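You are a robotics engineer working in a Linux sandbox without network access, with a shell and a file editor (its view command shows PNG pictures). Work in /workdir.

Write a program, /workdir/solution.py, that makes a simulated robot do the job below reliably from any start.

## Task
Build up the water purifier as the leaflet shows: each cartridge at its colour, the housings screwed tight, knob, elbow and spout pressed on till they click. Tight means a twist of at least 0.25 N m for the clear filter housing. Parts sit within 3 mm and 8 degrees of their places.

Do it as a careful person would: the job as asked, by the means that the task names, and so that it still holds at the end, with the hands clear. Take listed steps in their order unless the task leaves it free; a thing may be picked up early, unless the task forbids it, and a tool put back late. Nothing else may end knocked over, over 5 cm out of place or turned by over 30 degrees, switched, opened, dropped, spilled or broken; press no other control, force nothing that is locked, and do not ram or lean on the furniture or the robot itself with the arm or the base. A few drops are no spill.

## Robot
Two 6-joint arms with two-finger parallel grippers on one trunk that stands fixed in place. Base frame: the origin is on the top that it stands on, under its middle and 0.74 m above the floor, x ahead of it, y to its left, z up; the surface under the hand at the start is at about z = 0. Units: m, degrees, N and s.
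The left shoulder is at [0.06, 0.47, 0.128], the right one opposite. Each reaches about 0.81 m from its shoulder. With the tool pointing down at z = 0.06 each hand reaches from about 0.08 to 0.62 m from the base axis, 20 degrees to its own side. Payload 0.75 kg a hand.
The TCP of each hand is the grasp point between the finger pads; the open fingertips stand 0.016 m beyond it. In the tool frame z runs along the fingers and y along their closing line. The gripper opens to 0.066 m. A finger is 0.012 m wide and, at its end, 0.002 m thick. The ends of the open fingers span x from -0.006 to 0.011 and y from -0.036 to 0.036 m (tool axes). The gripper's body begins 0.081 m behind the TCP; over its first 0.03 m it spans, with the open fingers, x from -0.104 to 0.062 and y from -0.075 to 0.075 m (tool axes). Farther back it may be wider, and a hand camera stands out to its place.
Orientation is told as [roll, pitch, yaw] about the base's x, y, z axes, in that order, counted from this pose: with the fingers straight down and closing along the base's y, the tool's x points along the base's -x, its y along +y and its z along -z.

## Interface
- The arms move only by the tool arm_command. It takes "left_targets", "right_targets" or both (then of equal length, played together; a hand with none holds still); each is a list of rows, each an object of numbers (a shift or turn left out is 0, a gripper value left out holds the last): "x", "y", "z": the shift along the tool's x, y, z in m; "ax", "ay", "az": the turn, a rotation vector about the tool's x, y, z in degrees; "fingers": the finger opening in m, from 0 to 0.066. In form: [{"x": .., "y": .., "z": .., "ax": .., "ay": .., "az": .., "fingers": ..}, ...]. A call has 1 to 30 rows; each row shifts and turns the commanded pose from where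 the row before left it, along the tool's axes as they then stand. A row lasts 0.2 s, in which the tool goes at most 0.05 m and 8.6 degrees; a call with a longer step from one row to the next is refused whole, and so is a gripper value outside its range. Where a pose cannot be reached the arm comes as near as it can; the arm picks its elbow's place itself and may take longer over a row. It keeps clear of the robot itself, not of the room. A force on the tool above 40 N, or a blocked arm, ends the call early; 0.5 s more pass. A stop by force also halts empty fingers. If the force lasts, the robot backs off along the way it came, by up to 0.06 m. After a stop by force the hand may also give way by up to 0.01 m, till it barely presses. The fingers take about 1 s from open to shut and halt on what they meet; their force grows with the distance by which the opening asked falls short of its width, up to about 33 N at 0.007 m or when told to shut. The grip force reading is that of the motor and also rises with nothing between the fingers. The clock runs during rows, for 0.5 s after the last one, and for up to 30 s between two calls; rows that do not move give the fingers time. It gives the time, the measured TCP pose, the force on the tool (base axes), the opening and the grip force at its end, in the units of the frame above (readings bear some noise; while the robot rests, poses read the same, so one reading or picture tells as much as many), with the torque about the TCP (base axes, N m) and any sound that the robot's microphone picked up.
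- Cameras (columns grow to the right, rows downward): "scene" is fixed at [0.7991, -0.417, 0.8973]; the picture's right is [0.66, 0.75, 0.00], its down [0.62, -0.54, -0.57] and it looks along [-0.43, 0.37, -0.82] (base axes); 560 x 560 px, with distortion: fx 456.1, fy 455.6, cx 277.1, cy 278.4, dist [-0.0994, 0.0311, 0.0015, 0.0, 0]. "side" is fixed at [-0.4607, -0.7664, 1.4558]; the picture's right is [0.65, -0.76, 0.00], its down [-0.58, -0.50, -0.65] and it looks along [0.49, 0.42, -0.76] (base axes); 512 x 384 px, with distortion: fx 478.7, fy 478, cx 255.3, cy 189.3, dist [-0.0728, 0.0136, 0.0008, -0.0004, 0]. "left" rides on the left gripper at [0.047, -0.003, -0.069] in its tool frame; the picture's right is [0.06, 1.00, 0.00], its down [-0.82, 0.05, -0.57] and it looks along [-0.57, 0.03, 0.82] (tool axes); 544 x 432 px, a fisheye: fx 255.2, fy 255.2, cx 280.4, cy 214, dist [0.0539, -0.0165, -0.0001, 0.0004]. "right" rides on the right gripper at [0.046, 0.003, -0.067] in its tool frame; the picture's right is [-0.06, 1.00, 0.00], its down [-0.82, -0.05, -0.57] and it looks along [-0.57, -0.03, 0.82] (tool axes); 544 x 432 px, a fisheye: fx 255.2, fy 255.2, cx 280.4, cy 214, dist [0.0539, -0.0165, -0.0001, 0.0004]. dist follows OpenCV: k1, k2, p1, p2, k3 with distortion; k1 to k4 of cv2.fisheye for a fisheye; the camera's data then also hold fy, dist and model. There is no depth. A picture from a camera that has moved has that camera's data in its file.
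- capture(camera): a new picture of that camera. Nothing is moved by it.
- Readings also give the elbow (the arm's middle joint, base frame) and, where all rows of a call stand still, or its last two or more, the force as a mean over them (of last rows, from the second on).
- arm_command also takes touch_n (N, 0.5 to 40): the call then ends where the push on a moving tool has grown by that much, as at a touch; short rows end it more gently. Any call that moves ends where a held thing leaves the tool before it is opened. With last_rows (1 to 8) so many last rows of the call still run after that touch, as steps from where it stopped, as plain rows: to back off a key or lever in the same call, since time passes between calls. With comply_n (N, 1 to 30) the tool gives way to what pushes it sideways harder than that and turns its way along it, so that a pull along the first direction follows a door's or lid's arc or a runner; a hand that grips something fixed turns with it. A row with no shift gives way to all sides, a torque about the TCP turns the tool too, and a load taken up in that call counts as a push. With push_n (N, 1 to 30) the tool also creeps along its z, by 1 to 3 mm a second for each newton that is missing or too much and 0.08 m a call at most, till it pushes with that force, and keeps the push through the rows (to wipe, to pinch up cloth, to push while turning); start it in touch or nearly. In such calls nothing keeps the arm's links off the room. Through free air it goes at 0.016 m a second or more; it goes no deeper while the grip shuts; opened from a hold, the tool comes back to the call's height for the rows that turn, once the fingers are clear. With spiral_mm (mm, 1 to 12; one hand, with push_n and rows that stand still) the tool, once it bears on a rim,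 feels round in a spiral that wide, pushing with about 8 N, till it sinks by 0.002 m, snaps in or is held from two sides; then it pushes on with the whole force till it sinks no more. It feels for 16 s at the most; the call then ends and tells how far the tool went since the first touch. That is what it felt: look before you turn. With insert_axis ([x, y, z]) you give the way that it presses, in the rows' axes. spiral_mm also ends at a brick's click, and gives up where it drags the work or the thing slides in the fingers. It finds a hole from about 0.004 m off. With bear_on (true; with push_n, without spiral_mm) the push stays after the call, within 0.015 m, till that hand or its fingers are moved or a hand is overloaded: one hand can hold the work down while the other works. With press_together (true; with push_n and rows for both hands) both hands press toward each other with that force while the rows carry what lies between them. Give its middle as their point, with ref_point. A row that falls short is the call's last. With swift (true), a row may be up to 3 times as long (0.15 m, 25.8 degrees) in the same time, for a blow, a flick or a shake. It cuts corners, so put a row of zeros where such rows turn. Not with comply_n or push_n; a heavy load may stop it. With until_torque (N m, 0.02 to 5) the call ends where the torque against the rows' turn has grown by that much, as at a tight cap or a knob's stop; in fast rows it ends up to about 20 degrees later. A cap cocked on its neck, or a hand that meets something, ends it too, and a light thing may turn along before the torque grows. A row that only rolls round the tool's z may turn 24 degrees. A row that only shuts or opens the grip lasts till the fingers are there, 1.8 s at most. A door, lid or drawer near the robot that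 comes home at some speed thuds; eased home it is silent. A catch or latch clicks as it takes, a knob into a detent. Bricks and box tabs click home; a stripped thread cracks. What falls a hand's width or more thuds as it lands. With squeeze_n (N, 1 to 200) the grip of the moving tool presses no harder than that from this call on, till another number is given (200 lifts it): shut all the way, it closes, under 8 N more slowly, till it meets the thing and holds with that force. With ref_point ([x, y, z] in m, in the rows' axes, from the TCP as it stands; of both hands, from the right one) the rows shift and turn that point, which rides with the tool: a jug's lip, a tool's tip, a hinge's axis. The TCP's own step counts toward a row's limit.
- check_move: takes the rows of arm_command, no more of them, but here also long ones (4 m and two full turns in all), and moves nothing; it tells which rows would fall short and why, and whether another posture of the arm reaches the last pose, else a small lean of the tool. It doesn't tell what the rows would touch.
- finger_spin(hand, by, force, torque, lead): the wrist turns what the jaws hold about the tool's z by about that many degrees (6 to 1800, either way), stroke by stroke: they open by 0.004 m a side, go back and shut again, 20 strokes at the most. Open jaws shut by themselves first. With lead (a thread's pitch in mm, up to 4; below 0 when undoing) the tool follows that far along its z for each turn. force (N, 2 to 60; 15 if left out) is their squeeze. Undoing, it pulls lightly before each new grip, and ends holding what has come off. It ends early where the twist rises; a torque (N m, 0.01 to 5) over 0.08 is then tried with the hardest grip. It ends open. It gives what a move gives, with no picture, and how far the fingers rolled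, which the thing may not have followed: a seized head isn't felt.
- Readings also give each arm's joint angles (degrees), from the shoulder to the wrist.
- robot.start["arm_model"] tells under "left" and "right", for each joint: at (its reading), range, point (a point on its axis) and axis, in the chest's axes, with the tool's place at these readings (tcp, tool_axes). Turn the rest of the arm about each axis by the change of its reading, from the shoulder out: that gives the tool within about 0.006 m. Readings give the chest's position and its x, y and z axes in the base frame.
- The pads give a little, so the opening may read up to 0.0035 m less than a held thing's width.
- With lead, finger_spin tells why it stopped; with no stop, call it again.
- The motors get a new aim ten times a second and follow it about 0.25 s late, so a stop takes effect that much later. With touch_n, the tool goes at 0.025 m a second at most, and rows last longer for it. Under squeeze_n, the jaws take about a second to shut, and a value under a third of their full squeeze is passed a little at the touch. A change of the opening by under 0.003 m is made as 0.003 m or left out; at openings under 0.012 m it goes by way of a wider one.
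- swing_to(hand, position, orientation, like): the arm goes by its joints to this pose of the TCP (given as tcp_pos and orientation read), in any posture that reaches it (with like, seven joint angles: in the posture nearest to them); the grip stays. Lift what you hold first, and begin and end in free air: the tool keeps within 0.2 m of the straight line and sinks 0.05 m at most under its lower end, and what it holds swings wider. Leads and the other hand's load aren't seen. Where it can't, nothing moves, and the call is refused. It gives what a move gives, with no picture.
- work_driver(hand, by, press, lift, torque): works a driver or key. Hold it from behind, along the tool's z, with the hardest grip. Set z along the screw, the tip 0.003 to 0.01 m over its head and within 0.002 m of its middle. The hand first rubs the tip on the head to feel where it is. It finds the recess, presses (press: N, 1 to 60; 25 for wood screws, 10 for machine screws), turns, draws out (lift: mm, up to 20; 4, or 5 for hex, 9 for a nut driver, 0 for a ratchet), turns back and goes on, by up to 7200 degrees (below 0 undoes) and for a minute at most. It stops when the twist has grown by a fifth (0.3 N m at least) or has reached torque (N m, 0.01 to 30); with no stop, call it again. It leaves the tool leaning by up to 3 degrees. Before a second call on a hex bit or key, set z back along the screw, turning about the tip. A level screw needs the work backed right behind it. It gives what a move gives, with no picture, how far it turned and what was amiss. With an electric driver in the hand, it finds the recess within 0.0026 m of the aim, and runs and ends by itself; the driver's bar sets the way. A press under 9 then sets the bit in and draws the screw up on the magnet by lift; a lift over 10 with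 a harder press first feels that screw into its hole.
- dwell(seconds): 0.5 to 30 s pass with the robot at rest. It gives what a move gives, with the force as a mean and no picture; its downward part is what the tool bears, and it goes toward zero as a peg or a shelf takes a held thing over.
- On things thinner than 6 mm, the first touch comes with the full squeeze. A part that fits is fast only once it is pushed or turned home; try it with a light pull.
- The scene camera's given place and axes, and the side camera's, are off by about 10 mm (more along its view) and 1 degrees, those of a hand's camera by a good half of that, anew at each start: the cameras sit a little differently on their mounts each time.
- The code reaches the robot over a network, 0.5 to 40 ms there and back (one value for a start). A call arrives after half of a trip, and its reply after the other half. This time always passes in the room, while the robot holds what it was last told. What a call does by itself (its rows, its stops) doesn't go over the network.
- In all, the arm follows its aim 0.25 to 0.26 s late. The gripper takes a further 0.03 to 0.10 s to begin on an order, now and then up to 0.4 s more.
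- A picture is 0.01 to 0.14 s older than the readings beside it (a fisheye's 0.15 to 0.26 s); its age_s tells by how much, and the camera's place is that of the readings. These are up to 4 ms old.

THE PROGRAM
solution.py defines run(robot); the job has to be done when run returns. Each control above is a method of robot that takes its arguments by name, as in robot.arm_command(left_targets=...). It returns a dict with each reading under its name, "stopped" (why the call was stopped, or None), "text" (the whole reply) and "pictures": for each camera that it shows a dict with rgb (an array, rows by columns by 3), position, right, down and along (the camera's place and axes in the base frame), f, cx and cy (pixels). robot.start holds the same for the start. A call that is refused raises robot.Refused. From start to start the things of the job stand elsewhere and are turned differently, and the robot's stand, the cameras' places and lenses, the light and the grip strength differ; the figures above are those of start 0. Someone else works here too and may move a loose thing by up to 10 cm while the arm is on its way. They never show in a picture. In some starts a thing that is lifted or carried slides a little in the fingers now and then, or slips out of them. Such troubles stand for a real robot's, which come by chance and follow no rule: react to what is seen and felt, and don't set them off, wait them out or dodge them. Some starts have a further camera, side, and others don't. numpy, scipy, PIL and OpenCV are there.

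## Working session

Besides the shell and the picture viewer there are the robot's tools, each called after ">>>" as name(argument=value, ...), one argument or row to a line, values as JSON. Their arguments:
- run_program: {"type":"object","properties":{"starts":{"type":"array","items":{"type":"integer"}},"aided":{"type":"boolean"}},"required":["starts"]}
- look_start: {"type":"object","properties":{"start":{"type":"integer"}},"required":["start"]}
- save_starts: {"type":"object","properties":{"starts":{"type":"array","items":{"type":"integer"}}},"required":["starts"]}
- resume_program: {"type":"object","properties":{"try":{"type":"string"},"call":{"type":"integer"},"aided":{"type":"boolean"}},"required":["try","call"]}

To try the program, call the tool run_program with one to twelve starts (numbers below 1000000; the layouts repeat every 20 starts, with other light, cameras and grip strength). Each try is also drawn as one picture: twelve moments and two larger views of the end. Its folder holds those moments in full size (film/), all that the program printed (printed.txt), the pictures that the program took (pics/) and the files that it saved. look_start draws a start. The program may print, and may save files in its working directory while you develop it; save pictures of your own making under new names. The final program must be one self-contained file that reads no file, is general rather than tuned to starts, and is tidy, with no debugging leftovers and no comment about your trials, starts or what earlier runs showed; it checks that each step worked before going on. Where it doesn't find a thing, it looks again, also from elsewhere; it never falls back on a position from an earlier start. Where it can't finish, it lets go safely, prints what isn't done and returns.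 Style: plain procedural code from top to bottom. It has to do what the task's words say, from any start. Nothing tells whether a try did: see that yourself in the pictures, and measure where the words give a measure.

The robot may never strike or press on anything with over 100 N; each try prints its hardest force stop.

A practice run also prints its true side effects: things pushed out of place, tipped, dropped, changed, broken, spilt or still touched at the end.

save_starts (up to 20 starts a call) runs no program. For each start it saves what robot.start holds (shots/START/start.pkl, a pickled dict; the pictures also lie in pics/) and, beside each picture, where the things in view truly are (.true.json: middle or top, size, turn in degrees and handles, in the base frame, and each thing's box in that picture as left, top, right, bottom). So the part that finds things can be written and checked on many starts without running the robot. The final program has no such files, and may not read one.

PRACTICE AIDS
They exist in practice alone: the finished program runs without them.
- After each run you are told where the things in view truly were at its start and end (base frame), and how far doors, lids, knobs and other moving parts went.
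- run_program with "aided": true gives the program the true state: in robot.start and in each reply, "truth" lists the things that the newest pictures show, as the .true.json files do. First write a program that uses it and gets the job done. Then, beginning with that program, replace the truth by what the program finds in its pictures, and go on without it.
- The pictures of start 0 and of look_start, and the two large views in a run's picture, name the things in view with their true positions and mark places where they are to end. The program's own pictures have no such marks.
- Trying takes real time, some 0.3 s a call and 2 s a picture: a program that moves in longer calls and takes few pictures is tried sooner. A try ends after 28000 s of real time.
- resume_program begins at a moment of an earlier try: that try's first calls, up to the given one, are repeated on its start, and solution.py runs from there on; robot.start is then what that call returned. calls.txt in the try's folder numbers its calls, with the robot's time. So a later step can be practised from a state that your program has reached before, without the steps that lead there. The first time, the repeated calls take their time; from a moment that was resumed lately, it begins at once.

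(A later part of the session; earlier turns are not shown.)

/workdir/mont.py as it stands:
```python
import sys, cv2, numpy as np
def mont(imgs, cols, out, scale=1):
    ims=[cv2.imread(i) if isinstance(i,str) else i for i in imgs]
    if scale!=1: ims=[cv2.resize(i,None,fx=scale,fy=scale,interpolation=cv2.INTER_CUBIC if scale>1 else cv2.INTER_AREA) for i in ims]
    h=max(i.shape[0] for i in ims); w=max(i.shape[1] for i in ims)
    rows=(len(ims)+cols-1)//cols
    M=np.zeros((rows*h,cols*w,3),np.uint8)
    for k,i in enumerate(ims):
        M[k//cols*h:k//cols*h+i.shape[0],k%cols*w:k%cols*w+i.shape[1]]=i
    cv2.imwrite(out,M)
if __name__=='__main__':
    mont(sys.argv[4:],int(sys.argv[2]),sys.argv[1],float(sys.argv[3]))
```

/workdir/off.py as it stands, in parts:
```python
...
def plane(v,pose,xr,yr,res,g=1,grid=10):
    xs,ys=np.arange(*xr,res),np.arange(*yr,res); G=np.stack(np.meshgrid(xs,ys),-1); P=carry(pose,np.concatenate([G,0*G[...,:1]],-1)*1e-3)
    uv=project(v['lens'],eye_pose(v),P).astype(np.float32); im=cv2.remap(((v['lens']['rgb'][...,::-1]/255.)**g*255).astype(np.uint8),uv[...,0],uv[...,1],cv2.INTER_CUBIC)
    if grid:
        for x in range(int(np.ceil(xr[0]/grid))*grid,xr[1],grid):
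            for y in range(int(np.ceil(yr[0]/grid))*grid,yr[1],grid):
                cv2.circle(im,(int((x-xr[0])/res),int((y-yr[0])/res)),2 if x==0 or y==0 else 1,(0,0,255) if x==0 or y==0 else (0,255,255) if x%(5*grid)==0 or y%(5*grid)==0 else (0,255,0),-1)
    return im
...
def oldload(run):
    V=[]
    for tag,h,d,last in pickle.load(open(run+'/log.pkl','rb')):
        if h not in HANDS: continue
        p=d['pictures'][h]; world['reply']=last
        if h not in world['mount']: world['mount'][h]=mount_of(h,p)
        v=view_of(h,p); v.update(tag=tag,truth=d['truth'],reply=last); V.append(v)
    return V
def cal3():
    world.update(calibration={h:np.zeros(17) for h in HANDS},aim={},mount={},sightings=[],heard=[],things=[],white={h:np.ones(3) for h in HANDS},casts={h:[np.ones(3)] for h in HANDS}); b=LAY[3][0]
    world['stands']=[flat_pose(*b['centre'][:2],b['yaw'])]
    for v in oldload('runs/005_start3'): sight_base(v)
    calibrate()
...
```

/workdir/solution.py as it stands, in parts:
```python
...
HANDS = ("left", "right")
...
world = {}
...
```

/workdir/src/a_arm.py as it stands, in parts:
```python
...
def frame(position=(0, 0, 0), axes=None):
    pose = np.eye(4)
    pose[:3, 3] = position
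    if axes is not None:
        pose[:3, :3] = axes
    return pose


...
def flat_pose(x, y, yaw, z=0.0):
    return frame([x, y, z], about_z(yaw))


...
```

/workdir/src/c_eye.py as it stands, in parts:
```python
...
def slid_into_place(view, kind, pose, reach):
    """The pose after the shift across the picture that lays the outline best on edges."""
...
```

```bash
cd /workdir && grep -E "down|push|spiral|left it" runs/015_start3/out.txt | cut -c1-250 | tail -14; grep -E "^r 0" runs/019_start3/out.txt | head -9 | cut -c1-170
cat > t11.py <<'E'
from off import *
cal3(); V=oldload('runs/019_start3'); 
world['white']={h:np.ones(3) for h in HANDS}
P=[v for v in V if v['tag']=='port']; b=[t for t in P[0]['truth'] if 'base' in t['name']][0]; B=flat_pose(*b['centre'][:2],b['yaw']); ims=[]
for k,v in enumerate(P):
    g=slid_into_place(v,'base',B,30); f=fit('base',g,[v],[.005,.005,.002,.5,.5,3],(8,5,3,2,2)); x=(-110,0,110)[k//2]
    print(f['share'],f['support'],f['pose'][:3,3])
    ims.append(plane(v,f['pose']@frame([x*1e-3,-.044,.046 if x==0 else .044]),(-16,16),(-16,16),.1,grid=2)[::-1])
mont(ims,6,'v/a.png')
E
python3 t11.py
```

```text
l down [229.4  25.6 117.4] F [1.7, -3.7, 4.4] T [0.1, 0.13, -0.01] g 0.036 32.8 t 138.1  | black filter [229.  21.  87.] y-142.0 t3 [0.044, 0.131]
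l left it [229.4  24.9 165.5] F [0.7, -0.5, -6.1] T [-0.28, 0.02, -0.03] g 0.066 0.0 t 141.2  | black filter [230.  18.  87.] y-142.0 t0 [0.044, 0.129]
l spiral [318.3  24.4 119.6] F [7.0, -9.9, 14.1] T [0.14, 0.15, -0.02] g 0.0361 33.1 t 179.1 {'the left tool went since the first touch': [0.0, -0.0011, -0.0013]} | orange [317.  22.  87.] y-16.0 t1 [0.044, 0.13]
l left it [313.9  22.6 161.9] F [-2.4, 4.9, -5.8] T [-0.18, -0.19, -0.01] g 0.066 0.1 t 182.4  | orange [317.  22.  87.] y-16.0 t0 [0.044, 0.129]
l down [143.3  17.3 152.3] F [1.0, -9.6, 10.5] T [0.3, 0.13, 0.0] g 0.0304 32.9 t 203.3  | ('stopper', 0) [141.  17. 136.] y-145.0 t0 [0.127, 0.145]
l down [143.5  16.9 148.5] F [1.1, -8.9, 14.5] T [0.33, 0.03, -0.02] g 0.0304 33.3 t 204.7  | ('stopper', 0) [141.  16. 132.] y-145.0 t1 [0.123, 0.141]
l push [143.3  16.5 146.7] F [1.5, -7.5, 20.0] T [0.49, 0.06, 0.0] g 0.0304 33.1 t 207.2  | ('stopper', 0) [141.  16. 130.] y-145.0 t1 [0.121, 0.14]
l left it [143.6  18.3 176.7] F [-0.1, 1.7, -6.0] T [-0.29, -0.07, 0.03] g 0.0504 0.1 t 210.6  | ('stopper', 0) [141.  16. 130.] y-145.0 t1 [0.121, 0.14]
l down [229.7  22.6 151. ] F [5.3, -16.0, 6.7] T [0.27, 0.11, 0.03] g 0.0303 33.0 t 234.7  | ('stopper', 1) [228.  20. 136.] y56.0 t1 [0.127, 0.146]
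l down [230.5  22.1 146.1] F [3.0, -8.3, 14.7] T [0.46, 0.06, 0.0] g 0.0303 32.6 t 236.1  | ('stopper', 1) [229.  20. 131.] y56.0 t1 [0.122, 0.14]
l push [230.3  22.  146.1] F [-0.5, -0.1, 19.7] T [0.5, -0.02, -0.02] g 0.0303 33.1 t 238.6  | ('stopper', 1) [229.  19. 131.] y57.0 t1 [0.121, 0.141]
l left it [229.5  22.4 176.8] F [-2.8, 4.5, -5.9] T [-0.24, -0.24, 0.0] g 0.0503 0.0 t 241.1  | ('stopper', 1) [229.  20. 131.] y57.0 t1 [0.121, 0.141]
l spiral [318.3  25.1 146.1] F [1.7, -2.4, 1.3] T [0.1, -0.03, 0.0] g 0.0303 33.0 t 265.9 {'stopped': 'stopped in row 2 (left hand): it sank and bears again, or is held from two sides; the commanded pose is now the measured one', 'the left tool went 
l left it [319.1  24.2 189.2] F [-2.2, 6.3, -6.9] T [-0.29, -0.13, 0.0] g 0.0503 0.1 t 268.2  | ('stopper', 2) [317.  22. 131.] y-111.0 t1 [0.122, 0.14]
r 0.066 [232.2 -56.   76.5] F [0.2, 0.7, 4.8] T [-0.24, 0.14, 0.08] g 0.0273 33.0 t 575.8  | knob [232. -54.  67.] y115.0 t0 [0.057, 0.077]
r 0.062 [232.1 -55.9  73.2] F [1.6, 2.7, 5.1] T [-0.25, 0.06, 0.11] g 0.0273 33.0 t 576.7  | knob [232. -54.  64.] y114.0 t0 [0.054, 0.073]
r 0.058 [232.1 -55.6  69. ] F [0.5, 1.8, 5.0] T [-0.27, 0.08, 0.1] g 0.0273 33.7 t 577.6  | knob [232. -54.  60.] y114.0 t0 [0.05, 0.069]
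r 0.054 [231.9 -56.1  65.4] F [1.0, 1.5, 4.7] T [-0.25, 0.08, 0.06] g 0.0273 33.6 t 578.6  | knob [232. -54.  56.] y114.0 t0 [0.046, 0.066]
r 0.050 [231.9 -55.9  61.1] F [1.4, 1.9, 4.6] T [-0.25, 0.13, 0.06] g 0.0273 32.9 t 579.5  | knob [232. -54.  52.] y114.0 t0 [0.042, 0.062]
r 0.046 [231.9 -55.8  57.1] F [1.9, 2.9, 5.2] T [-0.26, 0.11, 0.09] g 0.0273 33.1 t 580.4  | knob [232. -54.  48.] y114.0 t0 [0.038, 0.057]
r 0.042 [231.9 -55.1  54.1] F [1.3, 2.4, 6.7] T [-0.31, 0.08, 0.04] g 0.0273 33.2 t 581.4  | knob [232. -54.  45.] y115.0 t1 [0.035, 0.055]
r 0.038 [232.1 -54.9  54. ] F [0.7, -1.9, 15.1] T [-0.36, 0.09, 0.07] g 0.0273 32.6 t 582.3  | knob [232. -53.  45.] y114.0 t1 [0.035, 0.054]
r 0.034 [232.1 -54.9  53.8] F [-1.3, -6.3, 20.6] T [-0.32, 0.13, 0.09] g 0.0273 33.3 t 583.5  | knob [232. -53.  45.] y114.0 t0 [0.035, 0.054]
0.5714285714285714 28 [ 0.237 -0.015  0.002]
0.5384615384615384 21 [ 0.256 -0.013 -0.009]
0.4647887323943662 33 [ 0.239 -0.012  0.001]
0.3230769230769231 21 [ 0.239 -0.01   0.006]
0.4 20 [ 0.234 -0.006  0.003]
0.6666666666666666 26 [ 0.233 -0.01  -0.001]
```

View /workdir/v/a.png

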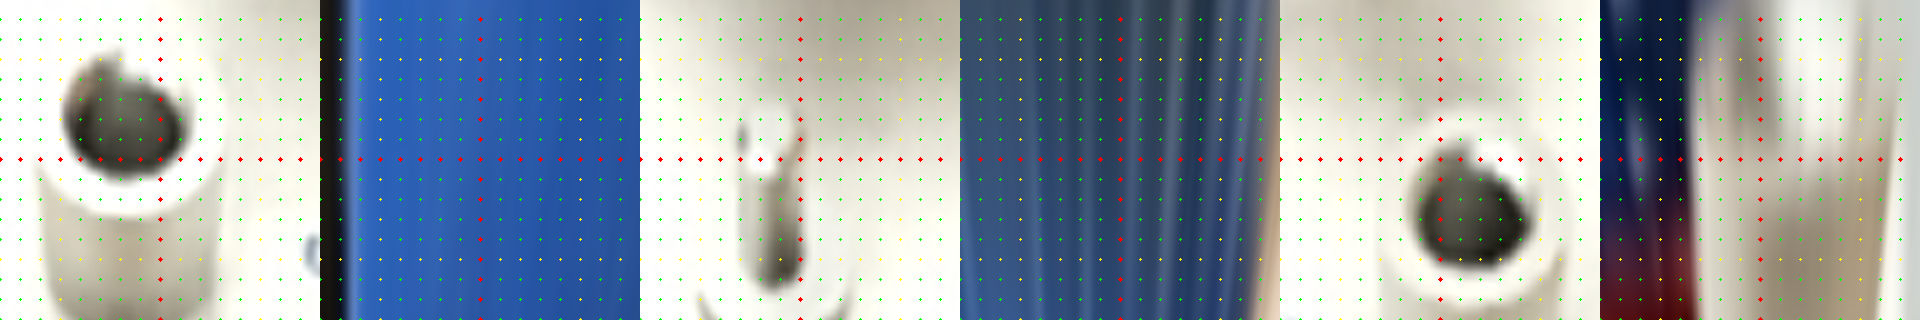

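```bash
cd /workdir && ls -la . src && cat src/a_arm.py
```

```text
.:
total 15012
drwxr-xr-x  9 agent agent     4096 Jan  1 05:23 .
drwxr-xr-x 22 root  root      4096 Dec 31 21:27 ..
-rw-r--r--  1 agent agent 15167284 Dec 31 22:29 b1.pkl
-rw-r--r--  1 agent agent     8232 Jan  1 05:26 cal.pkl
-rw-r--r--  1 agent agent     4645 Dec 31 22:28 dfit.py
-rw-r--r--  1 agent agent     1468 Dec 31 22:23 dv.py
-rw-r--r--  1 agent agent    53174 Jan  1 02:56 layouts.pkl
-rw-r--r--  1 agent agent     3601 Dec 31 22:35 lib0.py
-rw-r--r--  1 agent agent     4456 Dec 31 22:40 lib1.py
-rw-r--r--  1 agent agent    10021 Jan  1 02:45 lib2.py
-rw-r--r--  1 agent agent      631 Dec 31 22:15 mont.py
-rw-r--r--  1 agent agent     3339 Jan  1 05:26 off.py
drwxr-xr-x  2 agent agent     4096 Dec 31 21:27 pics
drwxr-xr-x 38 agent agent     4096 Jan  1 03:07 runs
drwxr-xr-x 22 agent agent     4096 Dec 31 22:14 shots
-rw-r--r--  1 agent agent     9534 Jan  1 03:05 solution.py
drwxr-xr-x  2 agent agent     4096 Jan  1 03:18 src
drwxr-xr-x  3 agent agent     4096 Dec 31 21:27 start0
-rw-r--r--  1 agent agent     1532 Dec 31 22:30 t1.py
-rw-r--r--  1 agent agent     1493 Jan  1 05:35 t10.py
-rw-r--r--  1 agent agent      572 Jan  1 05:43 t11.py
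-rw-r--r--  1 agent agent     1444 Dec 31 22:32 t2.py
-rw-r--r--  1 agent agent      688 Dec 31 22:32 t3.py
-rw-r--r--  1 agent agent     1932 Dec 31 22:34 t4.py
-rw-r--r--  1 agent agent     1219 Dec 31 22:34 t5.py
-rw-r--r--  1 agent agent      478 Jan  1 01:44 t6.py
-rw-r--r--  1 agent agent      781 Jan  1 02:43 t7.py
-rw-r--r--  1 agent agent     1661 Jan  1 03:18 t8.py
-rw-r--r--  1 agent agent      758 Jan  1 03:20 t9.py
drwxr-xr-x  2 agent agent     4096 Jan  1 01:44 tmp
drwxr-xr-x  2 agent agent     4096 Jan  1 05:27 v

src:
total 56
drwxr-xr-x 2 agent agent  4096 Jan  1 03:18 .
drwxr-xr-x 9 agent agent  4096 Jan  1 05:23 ..
-rw-r--r-- 1 agent agent  6764 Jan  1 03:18 a_arm.py
-rw-r--r-- 1 agent agent  5404 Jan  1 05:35 b_shapes.py
-rw-r--r-- 1 agent agent 17003 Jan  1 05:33 c_eye.py
-rw-r--r-- 1 agent agent  5812 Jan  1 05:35 d_find.py
-rw-r--r-- 1 agent agent  2788 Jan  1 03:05 dev0.py
"""Builds up the three-stage water purifier in the order of its leaflet."""
import itertools

import cv2
import numpy as np
from scipy.optimize import least_squares

HANDS = ("left", "right")
UP = np.array([0.0, 0.0, 1.0])
FINGERS_DOWN = np.diag([-1.0, 1.0, -1.0])
WIDE_OPEN, FINGERTIP = 0.066, 0.016

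# What the program knows while it runs: the robot, its last reply, the arms' calibration and aims, the things found.
world = {}


class Trouble(Exception):
    """A step did not go as planned."""


# ---------------------------------------------------------------- frames

def spin(vector):
    """Rotation matrix of a rotation vector in degrees."""
    return cv2.Rodrigues(np.radians(np.asarray(vector, float)))[0]


def spin_of(axes):
    """Rotation vector in degrees of a rotation matrix."""
    return np.degrees(cv2.Rodrigues(np.ascontiguousarray(axes))[0].ravel())


def about_y(angle):
    return spin([0, angle, 0])


def about_z(angle):
    return spin([0, 0, angle])


def frame(position=(0, 0, 0), axes=None):
    pose = np.eye(4)
    pose[:3, 3] = position
    if axes is not None:
        pose[:3, :3] = axes
    return pose


def invert(pose):
    return frame(-pose[:3, :3].T @ pose[:3, 3], pose[:3, :3].T)


def carry(pose, points):
    return np.asarray(points, float) @ pose[:3, :3].T + pose[:3, 3]


def shifted(pose, shift):
    return frame(pose[:3, 3] + shift, pose[:3, :3])


def flat_pose(x, y, yaw, z=0.0):
    return frame([x, y, z], about_z(yaw))


def blend(start, end, share):
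    turn = spin_of(start[:3, :3].T @ end[:3, :3])
    return frame(start[:3, 3] + share * (end[:3, 3] - start[:3, 3]), start[:3, :3] @ spin(share * turn))


def length(vectors):
    return np.linalg.norm(vectors, axis=-1)


def unit(vectors):
    return vectors / (length(vectors)[..., None] + 1e-12)


def bearing(vector):
    return np.degrees(np.arctan2(vector[1], vector[0]))


def angle_between(a, b):
    return np.degrees(np.arctan2(length(np.cross(a, b)), np.dot(a, b)))


def wrap(angle):
    return (angle + 180) % 360 - 180


# ---------------------------------------------------------------- the arms

SHOULDER = {"left": np.array([0.06, 0.47, 0.128]), "right": np.array([0.06, -0.47, 0.128])}
UPPER_ARM, FOREARM, HAND = np.array([0.0596, 0.0, 0.3]), 0.3, 0.2
JOINT_LOW, JOINT_HIGH = np.array([-130, -95, 14, -150, 14, -168]), np.array([130, 66, 165, 150, 122, 168])
STIFFNESS = np.array([43, 265, 227, 10.4, 37, 10.4])       # N m per radian
FRICTION = np.array([0.15, 0.5, 0.42, 0.15, 0.22, 0.18])   # degrees by which a moving joint trails its aim

# An arm's calibration: joint offsets, shift and lean of its foot, shift and turn of its camera (degrees and m).
OFFSETS, FOOT_SHIFT, FOOT_LEAN, EYE_SHIFT, EYE_TURN = slice(0, 6), slice(6, 9), slice(9, 11), slice(11, 14), slice(14, 17)
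CALIBRATION_SPREAD = np.array([2, .3, .3, 4, 2, 1.5, .004, .004, .002, .25, .25, .004, .004, .004, .5, .5, .5])


def nominal_pose(hand, q):
    upper = about_z(q[0]) @ about_y(q[1])
    fore = upper @ about_y(q[2])
    axes = fore @ about_z(q[3]) @ about_y(q[4]) @ about_z(q[5])
    return frame(SHOULDER[hand] + upper @ UPPER_ARM + FOREARM * fore[:, 2] + HAND * axes[:, 2], axes)


def nominal_joints(hand, pose):
    wrist = pose[:3, 3] - HAND * pose[:3, 2] - SHOULDER[hand]
    span, upper = length(wrist), length(UPPER_ARM)
    if not 0.05 < span < upper + FOREARM:
        return None
    crook = np.degrees(np.arctan2(UPPER_ARM[0], UPPER_ARM[2]))
    lean = np.degrees(np.arctan2(length(wrist[:2]), wrist[2])
                      - np.arccos((upper ** 2 + span ** 2 - FOREARM ** 2) / (2 * upper * span)))
    bend = np.degrees(np.arccos((span ** 2 - upper ** 2 - FOREARM ** 2) / (2 * upper * FOREARM)))
    m = (about_z(bearing(wrist)) @ about_y(lean + bend)).T @ pose[:3, :3]
    hand_angles = np.arctan2([m[1, 2], np.hypot(m[0, 2], m[1, 2]), m[2, 1]], [m[0, 2], m[2, 2], -m[2, 0]])
    return np.array([bearing(wrist), lean - crook, bend + crook, *np.degrees(hand_angles)])


def foot_pose(hand, calibration):
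    lean = spin([*calibration[FOOT_LEAN], 0])
    return frame(SHOULDER[hand] + calibration[FOOT_SHIFT] - lean @ SHOULDER[hand], lean)


def pose_at(hand, q):
    """The true pose of the tool at true joint angles."""
    return foot_pose(hand, world["calibration"][hand]) @ nominal_pose(hand, q)


def joints_for(hand, pose):
    """True joint angles for a true pose of the tool, or None."""
    return nominal_joints(hand, invert(foot_pose(hand, world["calibration"][hand])) @ pose)


def easy_joints(hand, pose):
    """As joints_for, but only well inside the joints' ranges."""
    q = joints_for(hand, pose)
    return q if q is not None and np.all(q > JOINT_LOW) and np.all(q < JOINT_HIGH) and q[2] > 27 else None


def read_pose(hand):
    roll, pitch, yaw = world["reply"][hand + "_orientation"]
    return frame(world["reply"][hand + "_tcp_pos"], about_z(yaw) @ about_y(pitch) @ spin([roll, 0, 0]) @ FINGERS_DOWN)


def read_joints(hand):
    return nominal_joints(hand, read_pose(hand))


def joints(hand):
    return read_joints(hand) + world["calibration"][hand][OFFSETS]


def tool(hand):
    return pose_at(hand, joints(hand))


def finger_gap(hand):
    return world["reply"][hand + "_finger_gap"]


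def sag(q):
    """By how much the joints' aims must be raised against the arm's weight."""
    upper, fore, hand = np.sin(np.radians([q[1] + 11.3, q[1] + q[2], q[1] + q[2] + q[4] * np.cos(np.radians(q[3]))]))
    return np.array([0, -0.8 * upper - 0.6 * fore - 0.15 * hand, -0.45 * fore - 0.15 * hand, 0, -0.15 * hand, 0])


def motor_angles(hand, q):
    return q - world["calibration"][hand][OFFSETS] + sag(q)


def leaning(hand, point, tilt=0.0, roll=0.0, swerve=0.0):
    """Tool axes that point down and by tilt away from the shoulder."""
    return about_z(bearing(point - SHOULDER[hand]) + swerve) @ about_y(-tilt) @ about_z(roll) @ FINGERS_DOWN


# ---------------------------------------------------------------- moving

def call(name, **arguments):
    """One call of the robot. It keeps the reply and what was heard."""
    reply = getattr(world["robot"], name)(**arguments)
    world["reply"] = reply
    if reply.get("heard"):
        world["heard"].append(str(reply["heard"]))
    return reply


def swing_joints(hand, q):
    motors = motor_angles(hand, q)
    pose = nominal_pose(hand, motors)
    m = pose[:3, :3] @ FINGERS_DOWN
    angles = np.degrees([np.arctan2(m[2, 1], m[2, 2]), -np.arcsin(np.clip(m[2, 0], -1, 1)), np.arctan2(m[1, 0], m[0, 0])])
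    like = np.insert(motors * ([-1, 1, 1, -1, 1, -1] if hand == "left" else 1), 2, 0)
    reply = call("swing_to", hand=hand, position=pose[:3, 3].tolist(), orientation=angles.tolist(), like=like.tolist())
    world["aim"][hand] = q
    return reply
```

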